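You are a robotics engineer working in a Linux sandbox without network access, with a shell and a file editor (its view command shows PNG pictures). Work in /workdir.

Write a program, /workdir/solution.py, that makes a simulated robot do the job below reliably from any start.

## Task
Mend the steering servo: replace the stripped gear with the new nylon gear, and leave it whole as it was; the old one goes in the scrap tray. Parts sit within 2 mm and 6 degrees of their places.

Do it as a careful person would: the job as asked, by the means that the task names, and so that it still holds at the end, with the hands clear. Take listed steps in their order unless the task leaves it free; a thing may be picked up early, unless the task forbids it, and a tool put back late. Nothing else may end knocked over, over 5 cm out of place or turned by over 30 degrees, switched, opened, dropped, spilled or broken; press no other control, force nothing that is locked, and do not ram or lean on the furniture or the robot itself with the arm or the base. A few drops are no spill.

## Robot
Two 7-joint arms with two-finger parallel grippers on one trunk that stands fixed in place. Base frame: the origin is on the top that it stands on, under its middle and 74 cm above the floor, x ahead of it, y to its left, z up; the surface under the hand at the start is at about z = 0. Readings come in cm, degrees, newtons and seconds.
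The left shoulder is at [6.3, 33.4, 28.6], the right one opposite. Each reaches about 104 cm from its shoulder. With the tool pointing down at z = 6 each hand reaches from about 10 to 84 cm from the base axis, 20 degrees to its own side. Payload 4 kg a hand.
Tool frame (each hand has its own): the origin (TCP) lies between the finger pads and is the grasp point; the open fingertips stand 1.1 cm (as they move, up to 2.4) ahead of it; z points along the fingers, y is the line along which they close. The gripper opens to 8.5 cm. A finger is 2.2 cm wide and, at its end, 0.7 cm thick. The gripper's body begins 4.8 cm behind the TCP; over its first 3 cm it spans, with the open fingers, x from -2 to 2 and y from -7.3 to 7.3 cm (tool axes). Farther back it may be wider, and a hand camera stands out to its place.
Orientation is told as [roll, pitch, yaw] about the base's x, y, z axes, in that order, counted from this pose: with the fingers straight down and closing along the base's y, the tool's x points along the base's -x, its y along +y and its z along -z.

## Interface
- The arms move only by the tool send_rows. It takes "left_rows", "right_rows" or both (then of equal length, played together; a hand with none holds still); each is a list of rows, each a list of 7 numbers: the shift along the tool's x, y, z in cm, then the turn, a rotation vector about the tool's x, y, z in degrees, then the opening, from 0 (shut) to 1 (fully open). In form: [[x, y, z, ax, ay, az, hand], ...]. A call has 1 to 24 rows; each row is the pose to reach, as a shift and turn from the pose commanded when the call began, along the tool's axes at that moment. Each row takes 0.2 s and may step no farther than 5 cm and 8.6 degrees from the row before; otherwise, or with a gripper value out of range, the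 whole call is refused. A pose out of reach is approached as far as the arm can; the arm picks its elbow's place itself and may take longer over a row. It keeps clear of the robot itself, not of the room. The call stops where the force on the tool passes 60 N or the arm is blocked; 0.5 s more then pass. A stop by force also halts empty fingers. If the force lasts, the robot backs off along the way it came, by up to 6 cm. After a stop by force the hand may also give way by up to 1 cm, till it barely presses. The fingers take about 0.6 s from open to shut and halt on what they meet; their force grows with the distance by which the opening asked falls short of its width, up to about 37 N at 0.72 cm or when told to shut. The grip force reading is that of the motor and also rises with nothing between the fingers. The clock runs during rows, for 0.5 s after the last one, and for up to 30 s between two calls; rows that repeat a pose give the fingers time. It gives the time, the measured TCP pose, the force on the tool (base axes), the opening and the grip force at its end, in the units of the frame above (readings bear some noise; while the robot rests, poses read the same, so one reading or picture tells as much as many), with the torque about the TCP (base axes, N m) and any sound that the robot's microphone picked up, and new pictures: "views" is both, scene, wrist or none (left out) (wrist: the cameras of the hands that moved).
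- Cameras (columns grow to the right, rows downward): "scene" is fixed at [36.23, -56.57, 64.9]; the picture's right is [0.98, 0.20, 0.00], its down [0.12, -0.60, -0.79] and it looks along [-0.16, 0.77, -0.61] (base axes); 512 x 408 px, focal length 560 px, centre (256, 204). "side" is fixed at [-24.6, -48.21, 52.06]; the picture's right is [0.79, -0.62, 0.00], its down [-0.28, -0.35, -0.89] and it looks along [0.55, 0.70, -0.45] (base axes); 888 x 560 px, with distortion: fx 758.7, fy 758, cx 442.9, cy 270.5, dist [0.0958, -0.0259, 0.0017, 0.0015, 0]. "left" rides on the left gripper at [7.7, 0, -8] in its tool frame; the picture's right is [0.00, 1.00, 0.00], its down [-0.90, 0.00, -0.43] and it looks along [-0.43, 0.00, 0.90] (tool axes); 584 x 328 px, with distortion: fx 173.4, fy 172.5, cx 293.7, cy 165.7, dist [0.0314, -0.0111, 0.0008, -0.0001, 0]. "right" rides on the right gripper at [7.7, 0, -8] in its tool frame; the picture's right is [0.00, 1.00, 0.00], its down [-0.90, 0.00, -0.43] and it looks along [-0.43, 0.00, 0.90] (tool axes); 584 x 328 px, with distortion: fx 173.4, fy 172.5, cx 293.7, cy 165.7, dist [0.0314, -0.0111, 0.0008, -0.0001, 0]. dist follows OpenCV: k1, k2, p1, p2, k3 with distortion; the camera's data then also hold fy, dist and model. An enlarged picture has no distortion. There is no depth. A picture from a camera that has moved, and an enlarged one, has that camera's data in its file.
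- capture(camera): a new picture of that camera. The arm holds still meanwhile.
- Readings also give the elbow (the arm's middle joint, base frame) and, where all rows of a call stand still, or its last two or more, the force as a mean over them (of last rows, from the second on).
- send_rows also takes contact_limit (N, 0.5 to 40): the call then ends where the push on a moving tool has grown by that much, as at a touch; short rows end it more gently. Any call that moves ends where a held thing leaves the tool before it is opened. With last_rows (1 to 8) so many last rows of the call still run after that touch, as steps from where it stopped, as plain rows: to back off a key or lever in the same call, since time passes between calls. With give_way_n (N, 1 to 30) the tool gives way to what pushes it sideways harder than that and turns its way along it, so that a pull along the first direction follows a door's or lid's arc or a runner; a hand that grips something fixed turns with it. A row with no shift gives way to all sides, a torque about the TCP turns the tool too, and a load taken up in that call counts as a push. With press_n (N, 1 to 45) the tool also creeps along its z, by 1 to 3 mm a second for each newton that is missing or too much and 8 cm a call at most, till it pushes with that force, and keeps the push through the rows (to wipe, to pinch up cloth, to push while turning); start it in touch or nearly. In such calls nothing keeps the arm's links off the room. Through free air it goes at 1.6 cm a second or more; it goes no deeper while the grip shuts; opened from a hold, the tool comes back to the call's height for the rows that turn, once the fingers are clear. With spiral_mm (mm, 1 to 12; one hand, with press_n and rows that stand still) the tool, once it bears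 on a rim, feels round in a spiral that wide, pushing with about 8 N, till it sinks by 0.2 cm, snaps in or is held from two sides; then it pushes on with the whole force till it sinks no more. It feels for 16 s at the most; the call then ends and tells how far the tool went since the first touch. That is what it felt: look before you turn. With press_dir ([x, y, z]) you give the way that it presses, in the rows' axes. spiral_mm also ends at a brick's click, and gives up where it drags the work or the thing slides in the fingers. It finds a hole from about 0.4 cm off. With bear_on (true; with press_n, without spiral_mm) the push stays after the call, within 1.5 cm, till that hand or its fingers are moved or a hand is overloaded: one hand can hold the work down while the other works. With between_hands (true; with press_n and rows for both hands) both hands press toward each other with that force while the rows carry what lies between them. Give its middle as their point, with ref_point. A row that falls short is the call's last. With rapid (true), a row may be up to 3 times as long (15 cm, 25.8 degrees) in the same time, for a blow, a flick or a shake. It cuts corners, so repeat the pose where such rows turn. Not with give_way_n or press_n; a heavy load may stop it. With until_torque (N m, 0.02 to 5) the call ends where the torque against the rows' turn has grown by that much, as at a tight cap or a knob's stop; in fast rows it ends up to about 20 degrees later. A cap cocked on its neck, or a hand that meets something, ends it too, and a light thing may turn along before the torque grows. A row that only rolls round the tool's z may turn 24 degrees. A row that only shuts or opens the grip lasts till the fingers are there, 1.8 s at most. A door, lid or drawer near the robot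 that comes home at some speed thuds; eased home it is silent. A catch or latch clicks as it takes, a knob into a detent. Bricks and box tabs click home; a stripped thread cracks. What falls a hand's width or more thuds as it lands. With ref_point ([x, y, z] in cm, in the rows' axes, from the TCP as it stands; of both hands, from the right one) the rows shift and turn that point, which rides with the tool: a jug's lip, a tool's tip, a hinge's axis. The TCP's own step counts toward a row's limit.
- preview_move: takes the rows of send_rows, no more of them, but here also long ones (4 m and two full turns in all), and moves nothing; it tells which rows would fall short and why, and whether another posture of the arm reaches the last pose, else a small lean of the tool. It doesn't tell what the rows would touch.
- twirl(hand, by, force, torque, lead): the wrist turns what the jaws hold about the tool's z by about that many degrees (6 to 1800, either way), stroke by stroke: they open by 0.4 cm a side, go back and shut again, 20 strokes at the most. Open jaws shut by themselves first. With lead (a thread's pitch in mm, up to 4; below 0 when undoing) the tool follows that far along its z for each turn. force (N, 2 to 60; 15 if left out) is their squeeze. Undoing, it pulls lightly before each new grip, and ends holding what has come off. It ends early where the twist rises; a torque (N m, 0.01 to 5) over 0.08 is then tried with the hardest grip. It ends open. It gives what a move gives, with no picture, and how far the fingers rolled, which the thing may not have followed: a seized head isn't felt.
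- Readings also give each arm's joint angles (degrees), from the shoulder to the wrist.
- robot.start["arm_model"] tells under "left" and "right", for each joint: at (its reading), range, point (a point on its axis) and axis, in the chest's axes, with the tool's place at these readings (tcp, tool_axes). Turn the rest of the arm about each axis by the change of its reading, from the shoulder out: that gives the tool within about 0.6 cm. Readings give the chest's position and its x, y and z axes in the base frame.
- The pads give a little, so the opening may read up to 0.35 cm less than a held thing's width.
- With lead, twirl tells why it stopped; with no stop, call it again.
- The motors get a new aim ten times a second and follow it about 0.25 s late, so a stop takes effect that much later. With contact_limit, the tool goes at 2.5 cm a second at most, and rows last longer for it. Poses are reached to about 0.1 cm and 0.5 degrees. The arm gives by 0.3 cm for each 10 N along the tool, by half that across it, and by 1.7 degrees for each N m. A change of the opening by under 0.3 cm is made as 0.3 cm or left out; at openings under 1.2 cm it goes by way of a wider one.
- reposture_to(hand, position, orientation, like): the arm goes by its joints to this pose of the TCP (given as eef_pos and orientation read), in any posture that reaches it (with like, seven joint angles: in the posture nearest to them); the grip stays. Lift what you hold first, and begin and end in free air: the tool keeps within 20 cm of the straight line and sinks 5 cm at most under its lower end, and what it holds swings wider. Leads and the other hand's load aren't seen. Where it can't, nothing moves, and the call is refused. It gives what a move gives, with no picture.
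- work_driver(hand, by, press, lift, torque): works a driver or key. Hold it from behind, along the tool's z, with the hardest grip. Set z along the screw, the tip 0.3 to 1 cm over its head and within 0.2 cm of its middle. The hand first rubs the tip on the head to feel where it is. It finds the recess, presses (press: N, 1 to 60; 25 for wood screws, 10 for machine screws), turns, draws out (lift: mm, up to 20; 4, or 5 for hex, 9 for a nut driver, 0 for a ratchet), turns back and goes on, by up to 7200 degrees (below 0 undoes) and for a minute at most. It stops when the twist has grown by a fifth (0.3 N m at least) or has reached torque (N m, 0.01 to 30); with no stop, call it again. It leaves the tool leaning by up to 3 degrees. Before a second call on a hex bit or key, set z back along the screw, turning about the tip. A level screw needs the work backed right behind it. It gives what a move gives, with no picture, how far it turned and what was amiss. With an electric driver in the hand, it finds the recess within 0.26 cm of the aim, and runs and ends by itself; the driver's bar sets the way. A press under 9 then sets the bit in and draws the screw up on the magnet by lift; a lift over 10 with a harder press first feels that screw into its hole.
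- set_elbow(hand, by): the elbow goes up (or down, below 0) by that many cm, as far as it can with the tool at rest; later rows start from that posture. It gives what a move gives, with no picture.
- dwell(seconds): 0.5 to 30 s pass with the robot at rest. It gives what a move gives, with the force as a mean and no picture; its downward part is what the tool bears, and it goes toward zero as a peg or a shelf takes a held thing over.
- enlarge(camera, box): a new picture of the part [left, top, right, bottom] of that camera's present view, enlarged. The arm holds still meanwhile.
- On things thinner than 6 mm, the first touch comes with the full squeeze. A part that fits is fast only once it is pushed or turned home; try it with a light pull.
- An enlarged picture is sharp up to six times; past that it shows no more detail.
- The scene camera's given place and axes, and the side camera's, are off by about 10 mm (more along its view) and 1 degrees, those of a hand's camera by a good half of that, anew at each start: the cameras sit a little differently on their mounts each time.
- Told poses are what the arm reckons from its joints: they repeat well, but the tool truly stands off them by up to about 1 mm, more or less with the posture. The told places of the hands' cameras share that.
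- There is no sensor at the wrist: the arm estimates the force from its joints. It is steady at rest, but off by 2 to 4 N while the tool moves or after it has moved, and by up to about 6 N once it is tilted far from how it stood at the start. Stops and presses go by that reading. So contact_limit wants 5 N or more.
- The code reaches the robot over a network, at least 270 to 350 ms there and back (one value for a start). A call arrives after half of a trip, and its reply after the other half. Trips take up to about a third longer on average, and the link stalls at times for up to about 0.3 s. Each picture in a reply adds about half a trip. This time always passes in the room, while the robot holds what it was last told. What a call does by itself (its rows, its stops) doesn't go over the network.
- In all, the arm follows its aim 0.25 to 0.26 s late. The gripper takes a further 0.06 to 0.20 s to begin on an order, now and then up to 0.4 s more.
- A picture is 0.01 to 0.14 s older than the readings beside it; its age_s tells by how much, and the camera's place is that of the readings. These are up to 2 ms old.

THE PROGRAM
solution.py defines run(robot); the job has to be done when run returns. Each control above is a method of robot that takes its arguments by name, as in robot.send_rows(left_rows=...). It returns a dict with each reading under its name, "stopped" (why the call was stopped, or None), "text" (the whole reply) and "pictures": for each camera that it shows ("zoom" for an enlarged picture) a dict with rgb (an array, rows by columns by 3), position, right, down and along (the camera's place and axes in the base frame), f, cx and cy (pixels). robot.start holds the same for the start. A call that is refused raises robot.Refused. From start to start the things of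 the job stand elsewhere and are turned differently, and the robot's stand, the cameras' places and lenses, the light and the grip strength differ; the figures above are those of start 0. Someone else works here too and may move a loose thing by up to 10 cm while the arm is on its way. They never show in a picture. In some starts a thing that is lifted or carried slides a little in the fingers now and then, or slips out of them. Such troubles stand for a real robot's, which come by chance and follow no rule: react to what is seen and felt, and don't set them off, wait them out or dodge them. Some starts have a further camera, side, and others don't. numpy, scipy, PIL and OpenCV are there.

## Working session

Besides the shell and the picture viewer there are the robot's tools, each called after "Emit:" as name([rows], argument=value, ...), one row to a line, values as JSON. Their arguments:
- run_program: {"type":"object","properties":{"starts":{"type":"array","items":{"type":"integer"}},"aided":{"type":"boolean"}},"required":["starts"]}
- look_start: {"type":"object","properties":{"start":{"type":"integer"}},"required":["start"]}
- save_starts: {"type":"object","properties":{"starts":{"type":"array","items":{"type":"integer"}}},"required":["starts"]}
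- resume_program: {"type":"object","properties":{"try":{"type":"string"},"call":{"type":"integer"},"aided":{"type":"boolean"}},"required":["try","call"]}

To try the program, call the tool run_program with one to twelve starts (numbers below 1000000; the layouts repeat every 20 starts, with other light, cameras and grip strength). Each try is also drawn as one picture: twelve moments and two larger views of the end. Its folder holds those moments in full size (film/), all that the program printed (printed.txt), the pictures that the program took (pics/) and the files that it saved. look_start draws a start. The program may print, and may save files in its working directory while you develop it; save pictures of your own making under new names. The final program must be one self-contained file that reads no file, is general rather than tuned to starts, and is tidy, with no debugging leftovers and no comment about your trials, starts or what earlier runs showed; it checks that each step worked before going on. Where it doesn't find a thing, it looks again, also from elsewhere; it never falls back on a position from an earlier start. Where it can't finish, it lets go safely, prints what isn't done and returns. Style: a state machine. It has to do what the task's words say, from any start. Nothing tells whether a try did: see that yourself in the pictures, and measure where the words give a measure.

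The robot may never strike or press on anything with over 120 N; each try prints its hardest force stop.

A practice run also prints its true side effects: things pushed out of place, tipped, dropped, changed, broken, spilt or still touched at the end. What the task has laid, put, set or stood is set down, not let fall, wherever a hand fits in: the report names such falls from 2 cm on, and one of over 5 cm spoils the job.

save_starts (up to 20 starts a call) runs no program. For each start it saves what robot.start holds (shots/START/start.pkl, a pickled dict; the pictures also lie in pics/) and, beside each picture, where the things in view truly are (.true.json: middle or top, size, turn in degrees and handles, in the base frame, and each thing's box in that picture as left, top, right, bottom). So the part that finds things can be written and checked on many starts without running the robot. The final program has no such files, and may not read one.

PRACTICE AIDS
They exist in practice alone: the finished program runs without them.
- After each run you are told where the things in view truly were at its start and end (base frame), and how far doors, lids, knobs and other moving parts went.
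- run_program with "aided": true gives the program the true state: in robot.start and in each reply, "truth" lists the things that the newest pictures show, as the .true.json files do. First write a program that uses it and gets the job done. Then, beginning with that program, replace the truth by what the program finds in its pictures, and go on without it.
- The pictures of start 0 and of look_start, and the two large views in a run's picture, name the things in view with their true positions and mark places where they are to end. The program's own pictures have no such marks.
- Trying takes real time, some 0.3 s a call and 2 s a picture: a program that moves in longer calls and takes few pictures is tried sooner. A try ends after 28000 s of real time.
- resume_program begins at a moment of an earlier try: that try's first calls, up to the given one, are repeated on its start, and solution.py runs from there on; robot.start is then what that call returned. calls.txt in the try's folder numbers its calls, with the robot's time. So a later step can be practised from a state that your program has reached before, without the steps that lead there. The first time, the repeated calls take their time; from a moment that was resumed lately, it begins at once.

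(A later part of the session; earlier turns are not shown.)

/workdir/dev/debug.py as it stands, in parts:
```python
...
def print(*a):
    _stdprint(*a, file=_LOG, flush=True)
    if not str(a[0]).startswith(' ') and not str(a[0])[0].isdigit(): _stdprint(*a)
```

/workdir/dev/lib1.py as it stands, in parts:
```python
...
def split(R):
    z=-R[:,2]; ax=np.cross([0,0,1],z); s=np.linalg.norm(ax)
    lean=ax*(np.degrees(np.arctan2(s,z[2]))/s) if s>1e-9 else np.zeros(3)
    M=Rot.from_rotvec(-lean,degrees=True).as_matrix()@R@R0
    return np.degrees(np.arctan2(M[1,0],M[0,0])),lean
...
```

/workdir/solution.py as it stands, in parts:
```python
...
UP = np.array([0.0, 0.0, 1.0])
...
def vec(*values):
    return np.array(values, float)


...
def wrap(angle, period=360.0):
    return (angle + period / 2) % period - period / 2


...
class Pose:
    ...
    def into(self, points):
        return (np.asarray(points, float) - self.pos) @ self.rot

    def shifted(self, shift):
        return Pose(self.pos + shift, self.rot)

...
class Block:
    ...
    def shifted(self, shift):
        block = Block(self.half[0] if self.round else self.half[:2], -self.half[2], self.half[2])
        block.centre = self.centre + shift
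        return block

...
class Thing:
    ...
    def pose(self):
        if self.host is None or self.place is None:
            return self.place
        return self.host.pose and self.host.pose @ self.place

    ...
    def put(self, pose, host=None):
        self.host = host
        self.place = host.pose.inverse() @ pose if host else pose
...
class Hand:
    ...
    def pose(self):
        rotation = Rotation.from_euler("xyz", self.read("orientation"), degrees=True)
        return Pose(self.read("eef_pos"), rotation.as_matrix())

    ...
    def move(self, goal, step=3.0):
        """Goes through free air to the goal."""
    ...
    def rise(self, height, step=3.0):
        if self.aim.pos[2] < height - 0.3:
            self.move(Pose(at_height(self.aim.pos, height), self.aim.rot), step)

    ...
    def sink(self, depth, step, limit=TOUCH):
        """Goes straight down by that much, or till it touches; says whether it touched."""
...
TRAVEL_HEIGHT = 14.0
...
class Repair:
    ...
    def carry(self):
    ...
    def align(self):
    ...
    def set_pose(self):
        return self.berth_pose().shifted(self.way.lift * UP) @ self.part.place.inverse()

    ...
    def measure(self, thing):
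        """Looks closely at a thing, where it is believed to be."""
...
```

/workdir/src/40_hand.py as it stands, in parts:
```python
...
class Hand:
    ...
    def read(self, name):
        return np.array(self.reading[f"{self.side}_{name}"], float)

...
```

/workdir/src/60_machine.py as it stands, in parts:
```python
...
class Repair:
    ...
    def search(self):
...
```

```bash
cd /workdir && cat > dev/insstat.py <<'E'
import sys,glob,re,collections
st=collections.defaultdict(lambda:[0,0,0]); L=[]
for pre in sys.argv[1:]:
  for d in sorted(glob.glob('/workdir/runs/'+pre+'*')):
    try: T=open(d+'/log.txt').read()
    except: continue
    for m in re.finditer(r'^ *([\d.]+) INSERT (\w+) (.*?) -> (.*?)\n((?:      .*\n)*)',T,re.M):
        k=m.group(3)+'>'+m.group(4); b=m.group(5); st[k][0]+=1
        if 'press_n' in b: st[k][1]+=1
        if 'spiral' in b:
            st[k][2]+=1; e=re.search(r'err \[(.*?)\]',b).group(1).split()
            L.append((d.split('/')[-1],m.group(1),k,'gap %.2f'%(float(e[2])-0.6),re.findall(r'first touch: (\[.*?\])',b)))
for k,v in st.items(): print(k,v)
for l in L: print(*l)
E
python dev/insstat.py 023 024 026 027 029
```

```text
output gear>peg [48, 2, 0]
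nylon gear>servo [49, 2, 2]
output gear>servo [47, 10, 6]
gear cover>servo [47, 34, 27]
servo horn>servo [37, 2, 1]
023_start100 289.8 output gear>servo gap 1.52 ['[-0.12, 0.03, -1.31]']
023_start102 332.9 gear cover>servo gap 0.49 ['[-0.1, -0.33, -0.29]']
023_start102 364.9 gear cover>servo gap 0.39 ['[-0.07, -0.2, -0.29]']
023_start109 375.0 gear cover>servo gap 0.45 ['[-0.14, -0.06, -0.39]']
023_start109 415.2 gear cover>servo gap 0.45 ['[-0.18, -0.07, -0.28]']
023_start109 453.0 gear cover>servo gap 0.46 ['[-0.05, -0.05, -0.25]']
023_start109 493.7 gear cover>servo gap 0.50 ['[-0.15, -0.05, -0.28]']
023_start109 535.1 gear cover>servo gap 0.44 ['[-0.17, -0.11, -0.44]']
023_start112 317.5 gear cover>servo gap 0.42 ['[-0.09, -0.29, -0.38]']
023_start114 313.0 gear cover>servo gap 0.43 ['[-0.26, -0.02, -0.3]']
023_start118 334.1 gear cover>servo gap 0.44 ['[-0.09, -0.15, -0.29]']
024_start130 337.1 gear cover>servo gap 0.39 ['[-0.04, 0.0, -0.35]']
026_start119 333.1 gear cover>servo gap 0.45 ['[0.09, -0.4, -0.34]']
026_start123 444.4 servo horn>servo gap 0.92 ['[-0.14, -0.06, -0.9]']
026_start124 541.0 nylon gear>servo gap 1.77 ['[0.12, -0.11, -1.68]']
026_start128 256.3 nylon gear>servo gap 1.80 ['[-0.03, -0.34, -0.04]']
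026_start131 428.9 gear cover>servo gap 0.49 ['[-0.11, 0.0, -0.34]']
027_start100 444.1 output gear>servo gap 1.44 ['[-0.14, -0.08, -1.35]']
027_start100 490.5 gear cover>servo gap 0.50 ['[-0.1, -0.15, -0.32]']
027_start102 499.7 gear cover>servo gap 0.42 ['[-0.18, -0.06, -0.32]']
027_start121 330.5 output gear>servo gap 1.42 ['[-0.18, 0.0, -1.3]']
027_start121 486.7 gear cover>servo gap 0.41 ['[0.02, 0.02, -0.38]']
027_start124 433.3 gear cover>servo gap 0.51 ['[-0.11, -0.36, -0.32]']
027_start126 373.5 gear cover>servo gap 0.47 ['[-0.26, -0.22, -0.23]']
027_start130 344.6 output gear>servo gap 0.52 ['[0.01, 0.05, -0.42]']
027_start130 396.6 gear cover>servo gap 0.34 ['[-0.17, -0.21, -0.25]']
029_start132 332.2 gear cover>servo gap 0.47 ['[0.04, -0.06, -0.4]']
029_start136 319.2 gear cover>servo gap 0.44 ['[-0.19, -0.23, -0.44]']
029_start137 347.1 gear cover>servo gap 0.47 ['[-0.13, -0.16, -0.26]']
029_start138 288.5 output gear>servo gap 1.43 ['[0.38, 0.14, -0.94]', '[0.2, -0.16, -0.17]']
029_start140 353.6 gear cover>servo gap 0.43 ['[-0.1, -0.13, -0.43]']
029_start142 325.4 gear cover>servo gap 0.42 ['[-0.16, -0.15, -0.3]']
029_start142 365.9 gear cover>servo gap 0.48 ['[-0.14, -0.11, -0.1]', '[0.02, 0.02, -0.04]']
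029_start142 428.4 gear cover>servo gap 0.46 ['[-0.15, -0.11, -0.2]']
029_start143 366.7 output gear>servo gap 0.55 ['[-0.04, 0.03, -0.45]']
029_start143 448.5 gear cover>servo gap 0.38 ['[-0.13, -0.04, -0.41]']
```

```bash
cd /workdir && ls shots/0 shots/0/pics | head -30; python -c "
import json,glob
f=glob.glob('shots/0/pics/*right*.true.json')[0]; print(open(f).read()[:900])"; cat > dev/insstat2.py <<'E'
import sys,glob,re,collections,numpy as np
np.set_printoptions(precision=2,suppress=True)
V=lambda s:np.array(s.split(),float)
for part in ('gear cover','output gear','nylon gear','servo horn'):
  print(part); A=[]
  for pre in sys.argv[1:]:
    for d in sorted(glob.glob('/workdir/runs/'+pre+'*')):
      try: T=open(d+'/log.txt').read()
      except: continue
      for m in re.finditer(r'^ *([\d.]+) INSERT (\w+) %s -> servo\n((?:      .*\n)*)'%part,T,re.M):
        b=m.group(3); pre_=T[:m.start()]
        g=re.findall(r'berth \[(.*?)\] yaw (\S+) .*goal \[(.*?)\] yaw (\S+) tilt (\S+)',pre_)[-1]
        hy=np.radians(float(g[3])); R=np.array([[np.cos(hy),np.sin(hy)],[-np.sin(hy),np.cos(hy)]])
        P=[V(x) for x in re.findall(r' at \[(.*?)\]',b)]; e=V(re.search(r'err \[(.*?)\]',b).group(1))
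        ih=re.findall(r'in hand: \[(.*?)\] yaw (\S+) tilt (\S+)',pre_)[-2:]
        if part=='gear cover' or 'spiral' in b:
          print('  ',d.split('/')[-1],m.group(1),'handyaw-berthyaw %4.0f'%((float(g[3])-float(g[1])+90)%360-90),'gap %.2f'%(e[2]-0.6),'err',R@e[:2],'moved(hand axes)',R@(P[-1]-P[0])[:2],'inhand',V(ih[0][0]),V(ih[1][0]),ih[1][1:], 'spiral' if 'spiral' in b else '')
E
python dev/insstat2.py 023 024 026 027 029
```

```text
shots/0:
pics
start.pkl

shots/0/pics:
000_left.json
000_left.png
000_left.true.json
000_right.json
000_right.png
000_right.true.json
000_scene.json
000_scene.png
000_scene.true.json
000_side.json
000_side.png
000_side.true.json
{"time_s": 0.0, "things": [{"name": "steering servo", "centre": [27.2, 9.8, 4.2], "size": [11.6, 7.2, 6.2], "yaw": -100.0, "tilt": 0, "foot_top_z": [1.1, 7.3], "box": [352, -12, 414, 48]}, {"name": "nylon gear", "centre": [23.6, -11.6, 1.9], "size": [2.3, 2.3, 1.6], "yaw": -4.0, "tilt": 0, "foot_top_z": [1.1, 2.7], "box": [268, -14, 282, 5]}, {"name": "gear cover", "centre": [27.3, 10.0, 6.5], "size": [8.0, 3.5, 2.5], "yaw": -100.0, "tilt": 0, "foot_top_z": [5.2, 7.7], "box": [372, -11, 433, 31]}, {"name": "blue servo horn", "centre": [26.9, 8.1, 8.5], "size": [2.6, 2.6, 1.3], "yaw": -100.0, "tilt": 0, "foot_top_z": [7.9, 9.2], "box": [389, -9, 408, 14]}, {"name": "scrap tray", "top": [14.4, -2.9, 1.1], "size": [7.6, 6.0], "yaw": -15.0}, {"name": "leaflet", "centre": [50.9, 12.0, 13.3], "size": [42.0, 19.3, 26.5], "yaw": -94.0, "tilt": 0, "foot_top_z": [0.0, 26.5], "box": [283, 91, 579, 
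gear cover
   023_start100 333.8 handyaw-berthyaw    0 gap 0.22 err [ 0.   -0.08] moved(hand axes) [-0.02  0.05] inhand [-0.05  0.05 -2.68] [-0.02  0.05 -2.69] ('-0.2', '0.6') 
   023_start101 330.5 handyaw-berthyaw    0 gap 0.01 err [-0.   -0.07] moved(hand axes) [0. 0.] inhand [ 0.06  0.07 -2.87] [ 0.05  0.05 -2.9 ] ('-0.0', '0.9') 
   023_start102 332.9 handyaw-berthyaw    0 gap 0.49 err [-0.04 -0.04] moved(hand axes) [0.29 0.16] inhand [ 0.01 -0.02 -2.79] [-0.02  0.   -2.67] ('0.1', '0.1') spiral
   023_start102 364.9 handyaw-berthyaw   -0 gap 0.39 err [-0.04 -0.02] moved(hand axes) [0.14 0.1 ] inhand [ 0.01 -0.04 -2.77] [ 0.04 -0.04 -2.76] ('0.3', '0.5') spiral
   023_start108 354.2 handyaw-berthyaw    0 gap 0.07 err [-0.03 -0.  ] moved(hand axes) [0. 0.] inhand [-0.01  0.05 -2.86] [-0.03  0.03 -2.84] ('0.0', '0.5') 
   023_start109 375.0 handyaw-berthyaw    0 gap 0.45 err [-0.03 -0.02] moved(hand axes) [ 0.17 -0.07] inhand [ 0.03  0.03 -2.81] [ 0.03 -0.01 -2.77] ('-0.2', '0.6') spiral
   023_start109 415.2 handyaw-berthyaw    0 gap 0.45 err [0.04 0.05] moved(hand axes) [ 0.14 -0.12] inhand [-0.02  0.   -2.82] [ 0.04  0.01 -2.77] ('-0.4', '0.8') spiral
   023_start109 453.0 handyaw-berthyaw    0 gap 0.46 err [ 0.   -0.02] moved(hand axes) [ 0.   -0.04] inhand [ 0.02  0.01 -2.78] [ 0.01  0.01 -2.75] ('-0.5', '1.3') spiral
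   023_start109 493.7 handyaw-berthyaw    1 gap 0.50 err [0.04 0.04] moved(hand axes) [ 0.1 -0.1] inhand [ 0.02  0.02 -2.71] [ 0.06 -0.04 -2.7 ] ('-0.4', '1.6') spiral
   023_start109 535.1 handyaw-berthyaw    0 gap 0.44 err [-0.05 -0.05] moved(hand axes) [ 0.2  -0.07] inhand [ 0.04 -0.01 -2.67] [ 0.07 -0.05 -2.69] ('-0.3', '3.3') spiral
   023_start112 317.5 handyaw-berthyaw    0 gap 0.42 err [-0.03 -0.05] moved(hand axes) [0.26 0.14] inhand [ 0.09 -0.05 -2.89] [ 0.05 -0.   -2.82] ('0.1', '0.2') spiral
   023_start113 362.1 handyaw-berthyaw    0 gap 0.46 err [0.   0.01] moved(hand axes) [-0.05 -0.02] inhand [ 0.06  0.02 -2.74] [ 0.02  0.03 -2.73] ('-0.3', '0.7') 
   023_start114 313.0 handyaw-berthyaw    0 gap 0.43 err [ 0.04 -0.02] moved(hand axes) [ 0.15 -0.15] inhand [ 0.07  0.12 -2.88] [ 0.1   0.08 -2.87] ('0.0', '0.7') spiral
   023_start115 328.0 handyaw-berthyaw    0 gap 0.15 err [-0.03 -0.04] moved(hand axes) [0. 0.] inhand [ 0.01 -0.09 -2.79] [-0.02 -0.04 -2.8 ] ('0.1', '0.9') 
   023_start116 327.9 handyaw-berthyaw    0 gap 0.09 err [-0.01  0.  ] moved(hand axes) [0. 0.] inhand [ 0.04 -0.07 -2.75] [ 0.02 -0.03 -2.81] ('0.2', '0.4') 
   023_start118 334.1 handyaw-berthyaw    0 gap 0.44 err [0.02 0.02] moved(hand axes) [ 0.05 -0.11] inhand [ 0.17  0.04 -2.86] [ 0.12  0.   -2.84] ('-0.0', '0.5') spiral
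   024_start119 353.3 handyaw-berthyaw    0 gap 0.53 err [-0.07 -0.02] moved(hand axes) [ 0.   -0.04] inhand [-0.04  0.02 -2.83] [-0.03 -0.02 -2.79] ('-0.1', '0.8') 
   024_start126 335.9 handyaw-berthyaw    0 gap 0.09 err [0.05 0.01] moved(hand axes) [0. 0.] inhand [ 0.08 -0.03 -2.8 ] [ 0.06 -0.02 -2.89] ('0.0', '0.3') 
   024_start130 337.1 handyaw-berthyaw    0 gap 0.39 err [-0.06 -0.01] moved(hand axes) [-0.03 -0.12] inhand [ 0.04 -0.03 -2.9 ] [ 0.03 -0.03 -2.9 ] ('-0.2', '0.4') spiral
   026_start119 333.1 handyaw-berthyaw    0 gap 0.45 err [-0.04 -0.04] moved(hand axes) [0.11 0.26] inhand [ 0.05 -0.01 -2.83] [ 0.08 -0.04 -2.83] ('0.3', '0.9') spiral
   026_start122 336.1 handyaw-berthyaw    0 gap 0.03 err [ 0.03 -0.08] moved(hand axes) [0. 0.] inhand [-0.03 -0.03 -2.84] [ 0.04 -0.08 -2.84] ('0.1', '0.7') 
   026_start123 392.8 handyaw-berthyaw    0 gap 0.22 err [-0.03 -0.05] moved(hand axes) [-0.01 -0.01] inhand [-0.02  0.   -2.79] [-0.03  0.02 -2.77] ('-0.2', '0.7') 
   026_start124 630.2 handyaw-berthyaw    0 gap 0.14 err [-0.02 -0.04] moved(hand axes) [0. 0.] inhand [-0.01 -0.07 -2.82] [ 0.01 -0.06 -2.76] ('-0.1', '0.4') 
   026_start125 487.4 handyaw-berthyaw    0 gap 0.09 err [-0.06 -0.01] moved(hand axes) [0. 0.] inhand [ 0.04 -0.07 -2.84] [ 0.05 -0.06 -2.84] ('-0.4', '1.1') 
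   026_start127 333.9 handyaw-berthyaw    0 gap 0.09 err [-0.03  0.05] moved(hand axes) [0. 0.] inhand [ 0.09 -0.05 -3.26] [ 0.02  0.   -3.2 ] ('0.0', '0.3') 
   026_start128 383.1 handyaw-berthyaw    0 gap 0.12 err [-0.01  0.01] moved(hand axes) [0. 0.] inhand [ 0.08  0.02 -3.2 ] [ 0.07  0.01 -3.18] ('-0.4', '0.3') 
   026_start131 428.9 handyaw-berthyaw    0 gap 0.49 err [-0.02  0.02] moved(hand axes) [ 0.08 -0.02] inhand [ 0.06  0.03 -2.73] [ 0.02  0.1  -2.74] ('0.1', '0.8') spiral
   027_start100 490.5 handyaw-berthyaw    0 gap 0.50 err [-0.04  0.02] moved(hand axes) [ 0.08 -0.05] inhand [-0.04  0.03 -2.74] [-0.01  0.07 -2.71] ('-0.1', '0.2') spiral
   027_start102 499.7 handyaw-berthyaw    0 gap 0.42 err [-0.02 -0.03] moved(hand axes) [ 0.08 -0.04] inhand [-0.09 -0.03 -2.84] [-0.09 -0.02 -2.83] ('0.2', '0.6') spiral
   027_start103 335.9 handyaw-berthyaw    0 gap 0.37 err [-0.03 -0.03] moved(hand axes) [-0.01  0.02] inhand [-0.09 -0.07 -2.79] [-0.07 -0.06 -2.78] ('-0.1', '0.4') 
   027_start121 486.7 handyaw-berthyaw  180 gap 0.41 err [-0.03  0.03] moved(hand axes) [0.04 0.07] inhand [ 0.15 -0.05 -2.84] [ 0.14 -0.04 -2.8 ] ('-179.5', '0.6') spiral
   027_start124 433.3 handyaw-berthyaw    0 gap 0.51 err [-0.03 -0.03] moved(hand axes) [0.23 0.21] inhand [-0.01 -0.03 -2.77] [ 0.02 -0.08 -2.76] ('-0.0', '0.6') spiral
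   027_start126 373.5 handyaw-berthyaw    0 gap 0.47 err [-0.01 -0.02] moved(hand axes) [0.17 0.12] inhand [ 0.01 -0.08 -2.87] [ 0.07 -0.07 -2.84] ('0.0', '0.7') spiral
   027_start130 396.6 handyaw-berthyaw    0 gap 0.34 err [-0.02 -0.04] moved(hand axes) [0.15 0.03] inhand [ 0.   -0.02 -2.86] [ 0.01 -0.04 -2.91] ('-0.3', '0.7') spiral
   029_start132 332.2 handyaw-berthyaw    0 gap 0.47 err [-0.03 -0.05] moved(hand axes) [-0.02  0.08] inhand [-0.01 -0.01 -2.81] [-0.01  0.03 -2.78] ('0.1', '0.6') spiral
   029_start133 354.5 handyaw-berthyaw    0 gap 0.17 err [ 0.01 -0.01] moved(hand axes) [0. 0.] inhand [ 0.1   0.05 -3.17] [ 0.06  0.07 -3.13] ('0.5', '0.5') 
   029_start134 315.3 handyaw-berthyaw    0 gap 0.09 err [ 0.01 -0.07] moved(hand axes) [0. 0.] inhand [ 0.03 -0.06 -2.85] [ 0.06 -0.12 -2.84] ('0.3', '1.0') 
   029_start135 365.3 handyaw-berthyaw    0 gap 0.08 err [0.03 0.05] moved(hand axes) [0. 0.] inhand [ 0.03  0.04 -2.94] [ 0.06  0.08 -2.87] ('0.4', '0.3') 
   029_start136 319.2 handyaw-berthyaw    0 gap 0.44 err [-0.04  0.01] moved(hand axes) [0.19 0.13] inhand [ 0.06 -0.02 -2.83] [ 0.07 -0.01 -2.82] ('0.2', '0.3') spiral
   029_start137 347.1 handyaw-berthyaw    0 gap 0.47 err [-0.02  0.  ] moved(hand axes) [ 0.13 -0.04] inhand [ 0.09  0.03 -2.75] [ 0.07  0.   -2.77] ('-0.1', '0.2') spiral
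   029_start139 345.6 handyaw-berthyaw    0 gap 0.42 err [-0.01 -0.01] moved(hand axes) [0.01 0.  ] inhand [ 0.04 -0.1  -2.8 ] [ 0.01 -0.08 -2.76] ('-0.1', '0.5') 
   029_start140 353.6 handyaw-berthyaw    0 gap 0.43 err [-0.05 -0.01] moved(hand axes) [0.1  0.02] inhand [ 0.01 -0.03 -2.79] [ 0.02 -0.05 -2.78] ('-0.2', '1.2') spiral
   029_start141 383.7 handyaw-berthyaw    0 gap 0.31 err [-0.01 -0.05] moved(hand axes) [0.03 0.  ] inhand [ 0.07 -0.1  -2.84] [ 0.06 -0.09 -2.81] ('-0.1', '0.7') 
   029_start142 325.4 handyaw-berthyaw    0 gap 0.42 err [-0.03  0.01] moved(hand axes) [ 0.13 -0.01] inhand [-0.02 -0.05 -2.77] [ 0.04 -0.03 -2.76] ('0.2', '0.1') spiral
   029_start142 365.9 handyaw-berthyaw   -0 gap 0.48 err [-0.05 -0.  ] moved(hand axes) [ 0.13 -0.01] inhand [-0.   -0.03 -2.8 ] [ 0.05 -0.05 -2.72] ('-0.1', '0.6') spiral
   029_start142 428.4 handyaw-berthyaw    0 gap 0.46 err [-0.03 -0.03] moved(hand axes) [ 0.1  -0.05] inhand [ 0.07 -0.03 -2.7 ] [ 0.08 -0.08 -2.66] ('-0.0', '2.9') spiral
   029_start143 448.5 handyaw-berthyaw    0 gap 0.38 err [0.06 0.01] moved(hand axes) [0.03 0.  ] inhand [-0.66 -0.06 -2.85] [-0.61 -0.11 -2.85] ('0.4', '12.2') spiral
output gear
   023_start100 289.8 handyaw-berthyaw   -3 gap 1.52 err [0.02 0.04] moved(hand axes) [-0.11 -0.09] inhand [-0.46  0.07 -2.91] [-0.55  0.04 -2.85] ('3.2', '0.6') spiral
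   027_start100 444.1 handyaw-berthyaw   -4 gap 1.44 err [0.  0.1] moved(hand axes) [ 0.   -0.13] inhand [-0.48  0.07 -2.93] [-0.49  0.07 -2.92] ('3.8', '0.2') spiral
   027_start121 330.5 handyaw-berthyaw   -4 gap 1.42 err [-0.01 -0.05] moved(hand axes) [ 0.09 -0.03] inhand [-0.29  0.06 -2.94] [-0.35 -0.01 -2.91] ('1.6', '0.2') spiral
   027_start130 344.6 handyaw-berthyaw  265 gap 0.52 err [-0.04 -0.05] moved(hand axes) [0.01 0.  ] inhand [ 0.14  0.01 -3.09] [ 0.18 -0.   -3.1 ] ('95.5', '20.0') spiral
   029_start138 288.5 handyaw-berthyaw   -4 gap 1.43 err [-0.05  0.05] moved(hand axes) [0.06 0.36] inhand [-0.46  0.04 -2.99] [-0.46  0.02 -2.9 ] ('7.7', '0.2') spiral
   029_start143 366.7 handyaw-berthyaw  -88 gap 0.55 err [-0.03  0.01] moved(hand axes) [ 0.01 -0.06] inhand [ 0.05 -0.03 -3.2 ] [ 0.06 -0.06 -3.16] ('88.6', '20.2') spiral
nylon gear
   026_start124 541.0 handyaw-berthyaw  -83 gap 1.77 err [ 0.01 -0.04] moved(hand axes) [-0.1   0.06] inhand [-0.75 -0.03 -2.72] [-0.73 -0.02 -2.67] ('83.6', '25.1') spiral
   026_start128 256.3 handyaw-berthyaw  261 gap 1.80 err [0.02 0.01] moved(hand axes) [0.08 0.13] inhand [-0.61  0.   -2.72] [-0.65 -0.01 -2.66] ('98.5', '19.9') spiral
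servo horn
   026_start123 444.4 handyaw-berthyaw    0 gap 0.92 err [-0.09  0.03] moved(hand axes) [ 0.05 -0.08] inhand [-0.05  0.02 -2.58] [-0.01  0.03 -2.59] ('0.2', '0.3') spiral
```

View /tmp/m.png

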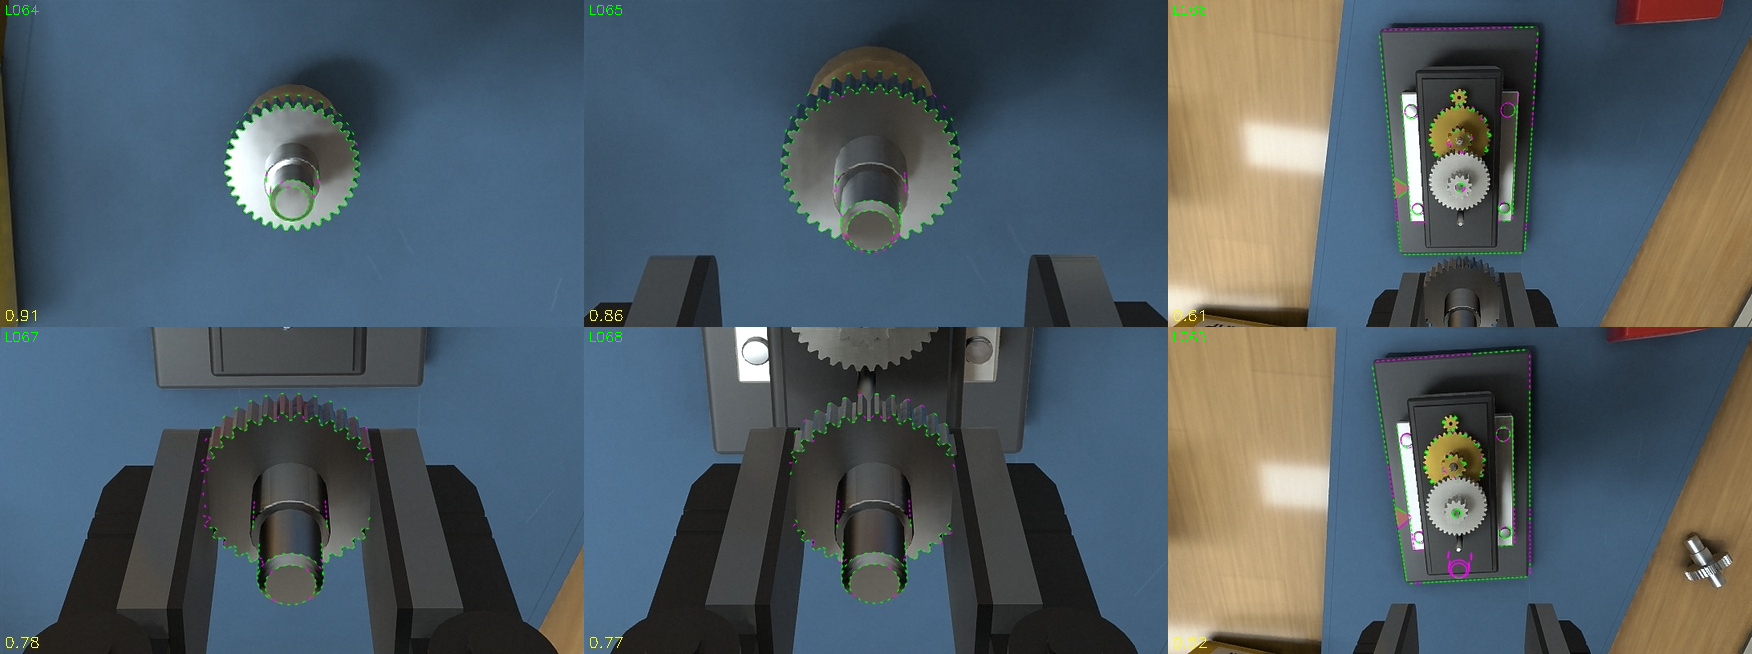

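```bash
cd /workdir && cat > dev/probe.py <<'E'


# ---- development: measure the window in which each part goes onto its seat
_insert = Repair.insert
_PROBED = set()
_FIRST = {'output gear': 1.45, 'nylon gear': 1.78, 'gear cover': 0.45, 'servo horn': 0.92}
def _pinsert(self):
    hand, part, servo = self.hand, self.part, self.bench.servo
    if self.host is not servo or part.name in _PROBED or part.name not in ('gear cover', 'output gear'):
        return _insert(self)
    _PROBED.add(part.name); first = _FIRST[part.name]
    for way in (vec(1, 0, 0), vec(-1, 0, 0), vec(0, 1, 0), vec(0, -1, 0)):
        goal = self.set_pose(); old = servo.pose
        hov = goal.into(hand.pose.pos)[:2]
        self.measure(servo); low = self.set_pose(); servo.put(old)
        hand.move(goal.shifted((first + 0.45) * UP), 0.3)
        seq = []
        for d in np.arange(0.28, -0.15, -0.04):
            hand.move(goal.shifted(goal.rot @ way * d + (first + 0.45) * UP), 0.3)
            before = hand.pose
            hand.sink(0.85, 0.12)
            seq.append((goal.into(before.pos)[:2], goal.into(hand.pose.pos)[:2], hand.pose.pos[2] - goal.pos[2], d))
            hand.rise(goal.pos[2] + first + 0.45, 0.3)
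            if seq[-1][2] < first - 0.2: break
        print('   PROBE', part.name, way[:2], 'low-high', goal.into(low.pos)[:2], 'dyaw %.2f' % wrap(low.yaw - goal.yaw), 'hover err', hov, '|', *['d %.2f %s>%s g %.2f;' % (s[3], s[0], s[1], s[2]) for s in seq[-2:]])
        hand.rise(TRAVEL_HEIGHT, 1.0)
        self.carry(); self.align()
    return _insert(self)
Repair.insert = _pinsert
E
cat src/*.py dev/debug.py dev/probe.py > solution.py; python -c "import ast;ast.parse(open('/workdir/solution.py').read())"
```

```text
(no output)
```

Emit:
run_program(starts=[138,142,136,137,109,102,112,134], aided=true)

```text
start 138: the program ran to its end; ended at 599 s after 422 calls; force stops 0; side effects: none; picture: runs/030_start138/film.png
truly, at the start (base frame, cm): steering servo middle [24.7, 5.5, 4.2], turned -82.0 degrees; nylon gear middle [25.4, -5.6, 1.9], turned 79.0 degrees; gear cover middle [24.7, 5.7, 6.5], turned -82.0 degrees; blue servo horn middle [24.9, 3.8, 8.5], turned -82.0 degrees; scrap tray top [13.1, -12.7, 1.2], turned -160.0 degrees; leaflet middle [54.5, 2.7, 13.3], turned -90.0 degrees; repair board middle [26.6, 0.9, 1.4], turned -97.0 degrees; teal club t-shirt middle [28.1, 50.2, 4.3], its own corners (two of the hem, then the upper outer ends) [[27.4, 62.7, 0.9], [29.7, 48.2, 0.2], [17.6, 59.9, 0.3], [34.4, 58.4, 0.1]], the middle of its top edge [25.3, 37.2, 1.1], 13% lying open; scrap tray middle [12.9, -12.7, 2.0], turned -160.0 degrees
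truly, at the end (base frame, cm): steering servo middle [24.7, 5.5, 4.2], turned -82.0 degrees; nylon gear middle [24.7, 5.5, 6.3], turned 98.0 degrees; gear cover middle [24.7, 5.7, 6.5], turned -82.0 degrees; blue servo horn middle [25.0, 3.8, 8.5], turned -81.0 degrees; stripped gear middle [9.5, -11.3, 1.5], turned -145.0 degrees; scrap tray top [11.5, -11.2, 1.0], turned 177.0 degrees; repair board middle [26.6, 0.9, 1.4], turned -97.0 degrees; scrap tray middle [11.4, -11.2, 1.9], turned 177.0 degrees; leaflet middle [54.5, 2.7, 13.3], turned -90.0 degrees; teal club t-shirt middle [28.1, 50.2, 4.3], its own corners (two of the hem, then the upper outer ends) [[27.4, 62.7, 0.9], [29.7, 48.2, 0.2], [17.6, 59.9, 0.3], [34.4, 58.4, 0.1]], the middle of its top edge [25.3, 37.2, 1.1], 13% lying open
INSERT: the servo is not where it was
The servo is mended.

start 142: the program ran to its end; ended at 621 s after 412 calls; force stops 0; side effects: none; picture: runs/030_start142/film.png
truly, at the start (base frame, cm): steering servo middle [39.9, 14.8, 4.2], turned -132.0 degrees; nylon gear middle [30.4, 4.8, 1.9], turned 139.0 degrees; gear cover middle [40.0, 14.9, 6.5], turned -132.0 degrees; blue servo horn middle [38.7, 13.5, 8.5], turned -132.0 degrees; scrap tray top [23.0, -3.4, 1.5], turned -162.0 degrees; leaflet middle [49.5, -11.4, 13.3], turned -137.0 degrees; scrap tray middle [23.0, -3.4, 2.4], turned -162.0 degrees; repair board middle [36.0, 10.3, 1.4], turned -129.0 degrees; teal club t-shirt middle [69.5, 43.9, 4.3], its own corners (two of the hem, then the upper outer ends) [[77.9, 53.2, 0.9], [69.2, 41.3, 0.2], [69.0, 58.2, 0.3], [79.7, 45.3, 0.1]], the middle of its top edge [58.3, 36.7, 1.1], 13% lying open
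truly, at the end (base frame, cm): steering servo middle [39.8, 14.8, 4.2], turned -132.0 degrees; nylon gear middle [39.8, 14.7, 6.3], turned 137.0 degrees; gear cover middle [39.9, 14.9, 6.5], turned -132.0 degrees; blue servo horn middle [38.6, 13.5, 8.5], turned -132.0 degrees; stripped gear middle [23.1, -3.3, 2.3], turned -81.0 degrees; scrap tray top [23.0, -3.4, 1.5], turned -162.0 degrees; repair board middle [36.0, 10.3, 1.4], turned -129.0 degrees; leaflet middle [49.5, -11.4, 13.3], turned -137.0 degrees; scrap tray middle [23.0, -3.4, 2.4], turned -162.0 degrees
INSERT: the servo is not where it was
INSERT: the gear cover stopped 0.2 cm short of its seat
The servo is mended.

start 136: the program ran to its end; ended at 720 s after 482 calls; force stops 0; side effects: none; picture: runs/030_start136/film.png
truly, at the start (base frame, cm): steering servo middle [38.2, 16.9, 4.2], turned -167.0 degrees; nylon gear middle [22.5, 14.4, 0.9], turned -16.0 degrees; gear cover middle [38.4, 16.9, 6.5], turned -167.0 degrees; blue servo horn middle [36.5, 16.5, 8.5], turned -167.0 degrees; scrap tray top [32.5, 3.1, 1.5], turned -80.0 degrees; leaflet middle [49.2, -10.6, 13.3], turned -138.0 degrees; scrap tray middle [32.5, 3.1, 2.4], turned -80.0 degrees; teal club t-shirt middle [69.5, 43.9, 4.3], its own corners (two of the hem, then the upper outer ends) [[77.9, 53.2, 0.9], [69.2, 41.3, 0.2], [69.0, 58.2, 0.3], [79.7, 45.3, 0.1]], the middle of its top edge [58.3, 36.7, 1.1], 13% lying open; repair board middle [33.2, 11.7, 1.4], turned -125.0 degrees
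truly, at the end (base frame, cm): steering servo middle [38.2, 16.8, 4.2], turned -167.0 degrees; nylon gear middle [38.2, 16.8, 6.3], turned 13.0 degrees; gear cover middle [38.4, 16.9, 6.5], turned -167.0 degrees; blue servo horn middle [36.6, 16.5, 8.5], turned -167.0 degrees; stripped gear middle [32.6, 3.1, 2.3], turned -161.0 degrees; scrap tray top [32.6, 3.1, 1.5], turned -80.0 degrees; repair board middle [33.3, 11.7, 1.4], turned -125.0 degrees; scrap tray middle [32.6, 3.1, 2.4], turned -80.0 degrees; leaflet middle [49.2, -10.6, 13.3], turned -138.0 degrees
INSERT: the servo is not where it was
The servo is mended.

start 137: the program ran to its end; ended at 958 s after 590 calls; force stops 0; side effects: none; picture: runs/030_start137/film.png
truly, at the start (base frame, cm): steering servo middle [33.5, 8.5, 4.2], turned -87.0 degrees; nylon gear middle [19.5, -17.7, 1.9], turned -100.0 degrees; gear cover middle [33.5, 8.7, 6.5], turned -87.0 degrees; blue servo horn middle [33.6, 6.8, 8.5], turned -87.0 degrees; scrap tray top [17.6, -9.4, 1.3], turned 178.0 degrees; leaflet middle [53.0, -1.1, 13.3], turned -91.0 degrees; repair board middle [29.1, 1.4, 1.4], turned -95.0 degrees; scrap tray middle [17.4, -9.3, 2.2], turned 178.0 degrees; teal club t-shirt middle [28.1, 50.2, 4.3], its own corners (two of the hem, then the upper outer ends) [[27.5, 62.7, 0.9], [29.7, 48.2, 0.2], [17.6, 59.9, 0.3], [34.4, 58.4, 0.1]], the middle of its top edge [25.3, 37.2, 1.1], 13% lying open
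truly, at the end (base frame, cm): steering servo middle [33.8, 7.9, 4.2], turned -89.0 degrees; nylon gear middle [33.8, 7.9, 6.3], turned -47.0 degrees; gear cover middle [33.8, 8.1, 6.5], turned -89.0 degrees; blue servo horn middle [33.8, 6.2, 8.5], turned -89.0 degrees; stripped gear middle [11.6, -9.0, 1.4], turned -83.0 degrees; scrap tray top [14.6, -9.0, 1.0], turned 175.0 degrees; leaflet middle [53.0, -1.1, 13.3], turned -91.0 degrees; repair board middle [29.1, 1.5, 1.4], turned -95.0 degrees; scrap tray middle [14.5, -9.0, 1.9], turned 175.0 degrees; teal club t-shirt middle [28.1, 50.2, 4.3], its own corners (two of the hem, then the upper outer ends) [[27.5, 62.7, 0.9], [29.7, 48.2, 0.2], [17.6, 59.9, 0.3], [34.4, 58.4, 0.1]], the middle of its top edge [25.3, 37.2, 1.1], 13% lying open
RELEASE: the stripped gear is not where it was
INSERT: the gear cover stopped 0.2 cm short of its seat
INSPECT: the stripped gear is not where it was
INSPECT: the stripped gear is not where it was
The servo is mended.

start 109: the program ran to its end; ended at 704 s after 467 calls; force stops 0; side effects: none; picture: runs/030_start109/film.png
truly, at the start (base frame, cm): steering servo middle [30.5, 13.5, 4.2], turned -126.0 degrees; nylon gear middle [20.1, -9.3, 1.9], turned 2.0 degrees; gear cover middle [30.6, 13.7, 6.5], turned -126.0 degrees; blue servo horn middle [29.5, 12.2, 8.5], turned -126.0 degrees; scrap tray top [13.6, 1.6, 1.1], turned 114.0 degrees; leaflet middle [53.6, 7.2, 13.3], turned -90.0 degrees; repair board middle [27.3, 6.5, 1.4], turned -100.0 degrees; teal club t-shirt middle [28.2, 60.2, 4.3], its own corners (two of the hem, then the upper outer ends) [[27.5, 72.7, 0.9], [29.8, 58.2, 0.2], [17.6, 69.9, 0.3], [34.4, 68.4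, 0.1]], the middle of its top edge [25.3, 47.2, 1.1], 13% lying open; scrap tray middle [13.5, 1.6, 2.0], turned 114.0 degrees
truly, at the end (base frame, cm): steering servo middle [30.6, 13.5, 4.2], turned -126.0 degrees; nylon gear middle [30.5, 13.5, 6.3], turned 24.0 degrees; gear cover middle [30.7, 13.7, 6.5], turned -126.0 degrees; blue servo horn middle [29.6, 12.1, 8.5], turned -126.0 degrees; stripped gear middle [12.2, 3.1, 1.7], turned -167.0 degrees; scrap tray top [13.8, 3.0, 1.1], turned 102.0 degrees; repair board middle [27.4, 6.5, 1.4], turned -100.0 degrees; leaflet middle [53.6, 7.2, 13.3], turned -90.0 degrees; scrap tray middle [13.7, 3.0, 1.9], turned 102.0 degrees; teal club t-shirt middle [28.2, 60.2, 4.3], its own corners (two of the hem, then the upper outer ends) [[27.5, 72.7, 0.9], [29.8, 58.2, 0.2], [17.6, 69.9, 0.3], [34.4, 68.4, 0.1]], the middle of its top edge [25.3, 47.2, 1.1], 13% lying open
INSERT: the servo is not where it was
The servo is mended.

start 102: the program ran to its end; ended at 671 s after 428 calls; force stops 0; side effects: none; picture: runs/030_start102/film.png
truly, at the start (base frame, cm): steering servo middle [39.9, 14.8, 4.2], turned -132.0 degrees; nylon gear middle [30.4, 4.8, 1.9], turned 139.0 degrees; gear cover middle [40.0, 14.9, 6.5], turned -132.0 degrees; blue servo horn middle [38.7, 13.5, 8.5], turned -132.0 degrees; scrap tray top [23.0, -3.4, 1.5], turned -162.0 degrees; leaflet middle [49.5, -11.4, 13.3], turned -137.0 degrees; scrap tray middle [23.0, -3.4, 2.4], turned -162.0 degrees; repair board middle [36.0, 10.3, 1.4], turned -129.0 degrees; teal club t-shirt middle [69.5, 43.9, 4.3], its own corners (two of the hem, then the upper outer ends) [[77.9, 53.2, 0.9], [69.2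, 41.3, 0.2], [69.0, 58.2, 0.3], [79.7, 45.3, 0.1]], the middle of its top edge [58.3, 36.7, 1.1], 13% lying open
truly, at the end (base frame, cm): steering servo middle [39.9, 14.7, 4.2], turned -132.0 degrees; nylon gear middle [39.9, 14.7, 6.3], turned 169.0 degrees; gear cover middle [40.1, 14.9, 6.5], turned -132.0 degrees; blue servo horn middle [38.8, 13.5, 8.5], turned -132.0 degrees; stripped gear middle [23.1, -3.5, 2.3], turned -80.0 degrees; scrap tray top [23.0, -3.4, 1.5], turned -162.0 degrees; repair board middle [36.0, 10.3, 1.4], turned -129.0 degrees; leaflet middle [49.5, -11.4, 13.3], turned -137.0 degrees; scrap tray middle [23.0, -3.4, 2.4], turned -162.0 degrees
INSERT: the servo is not where it was
The servo is mended.

start 112: the program ran to its end; ended at 733 s after 605 calls; force stops 0; side effects: none; picture: runs/030_start112/film.png
truly, at the start (base frame, cm): steering servo middle [34.3, 14.0, 4.2], turned -136.0 degrees; nylon gear middle [21.4, 7.0, 1.9], turned 140.0 degrees; gear cover middle [34.4, 14.1, 6.5], turned -136.0 degrees; blue servo horn middle [33.1, 12.8, 8.5], turned -136.0 degrees; scrap tray top [28.0, -3.4, 1.5], turned 89.0 degrees; leaflet middle [51.6, -9.1, 13.3], turned -138.0 degrees; scrap tray middle [28.0, -3.4, 2.4], turned 89.0 degrees; repair board middle [32.8, 9.1, 1.4], turned -124.0 degrees; teal club t-shirt middle [69.5, 43.9, 4.3], its own corners (two of the hem, then the upper outer ends) [[77.9, 53.2, 0.9], [69.2, 41.3, 0.2], [69.0, 58.2, 0.3], [79.7, 45.3, 0.1]], the middle of its top edge [58.3, 36.7, 1.1], 13% lying open
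truly, at the end (base frame, cm): steering servo middle [34.3, 14.0, 4.2], turned -135.0 degrees; nylon gear middle [34.3, 13.9, 6.3], turned -165.0 degrees; gear cover middle [34.4, 14.1, 6.5], turned -135.0 degrees; blue servo horn middle [33.1, 12.8, 8.5], turned -136.0 degrees; stripped gear middle [28.0, -3.3, 2.3], turned 179.0 degrees; scrap tray top [28.0, -3.3, 1.5], turned 89.0 degrees; repair board middle [32.8, 9.2, 1.4], turned -124.0 degrees; scrap tray middle [28.0, -3.3, 2.4], turned 89.0 degrees; leaflet middle [51.6, -9.1, 13.3], turned -138.0 degrees
INSERT: the servo is not where it was
The servo is mended.

start 134: the program ran to its end; ended at 565 s after 403 calls; force stops 0; side effects: none; picture: runs/030_start134/film.png
truly, at the start (base frame, cm): steering servo middle [29.3, 2.9, 4.2], turned -129.0 degrees; nylon gear middle [11.8, 3.9, 0.8], turned 175.0 degrees; gear cover middle [29.4, 3.0, 6.5], turned -129.0 degrees; blue servo horn middle [28.2, 1.6, 8.5], turned -129.0 degrees; scrap tray top [24.4, -11.9, 1.5], turned -52.0 degrees; leaflet middle [46.1, -13.6, 13.3], turned -135.0 degrees; scrap tray middle [24.4, -11.9, 2.4], turned -52.0 degrees; repair board middle [28.9, 0.7, 1.4], turned -137.0 degrees; teal club t-shirt middle [62.4, 36.8, 4.3], its own corners (two of the hem, then the upper outer ends) [[70.8, 46.1, 0.9], [62.2, 34.3, 0.2], [61.9, 51.2, 0.3], [72.7, 38.2, 0.1]], the middle of its top edge [51.2, 29.7, 1.1], 13% lying open
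truly, at the end (base frame, cm): steering servo middle [29.2, 3.0, 4.2], turned -129.0 degrees; nylon gear middle [29.2, 3.0, 6.3], turned 111.0 degrees; gear cover middle [29.4, 3.1, 6.5], turned -129.0 degrees; blue servo horn middle [28.2, 1.7, 8.5], turned -129.0 degrees; stripped gear middle [24.4, -11.9, 2.3], turned -141.0 degrees; scrap tray top [24.4, -11.9, 1.5], turned -52.0 degrees; repair board middle [28.9, 0.8, 1.4], turned -137.0 degrees; leaflet middle [46.1, -13.6, 13.3], turned -135.0 degrees; scrap tray middle [24.4, -11.9, 2.4], turned -52.0 degrees
INSERT: the servo is not where it was
INSERT: the gear cover stopped 0.2 cm short of its seat
The servo is mended.
```

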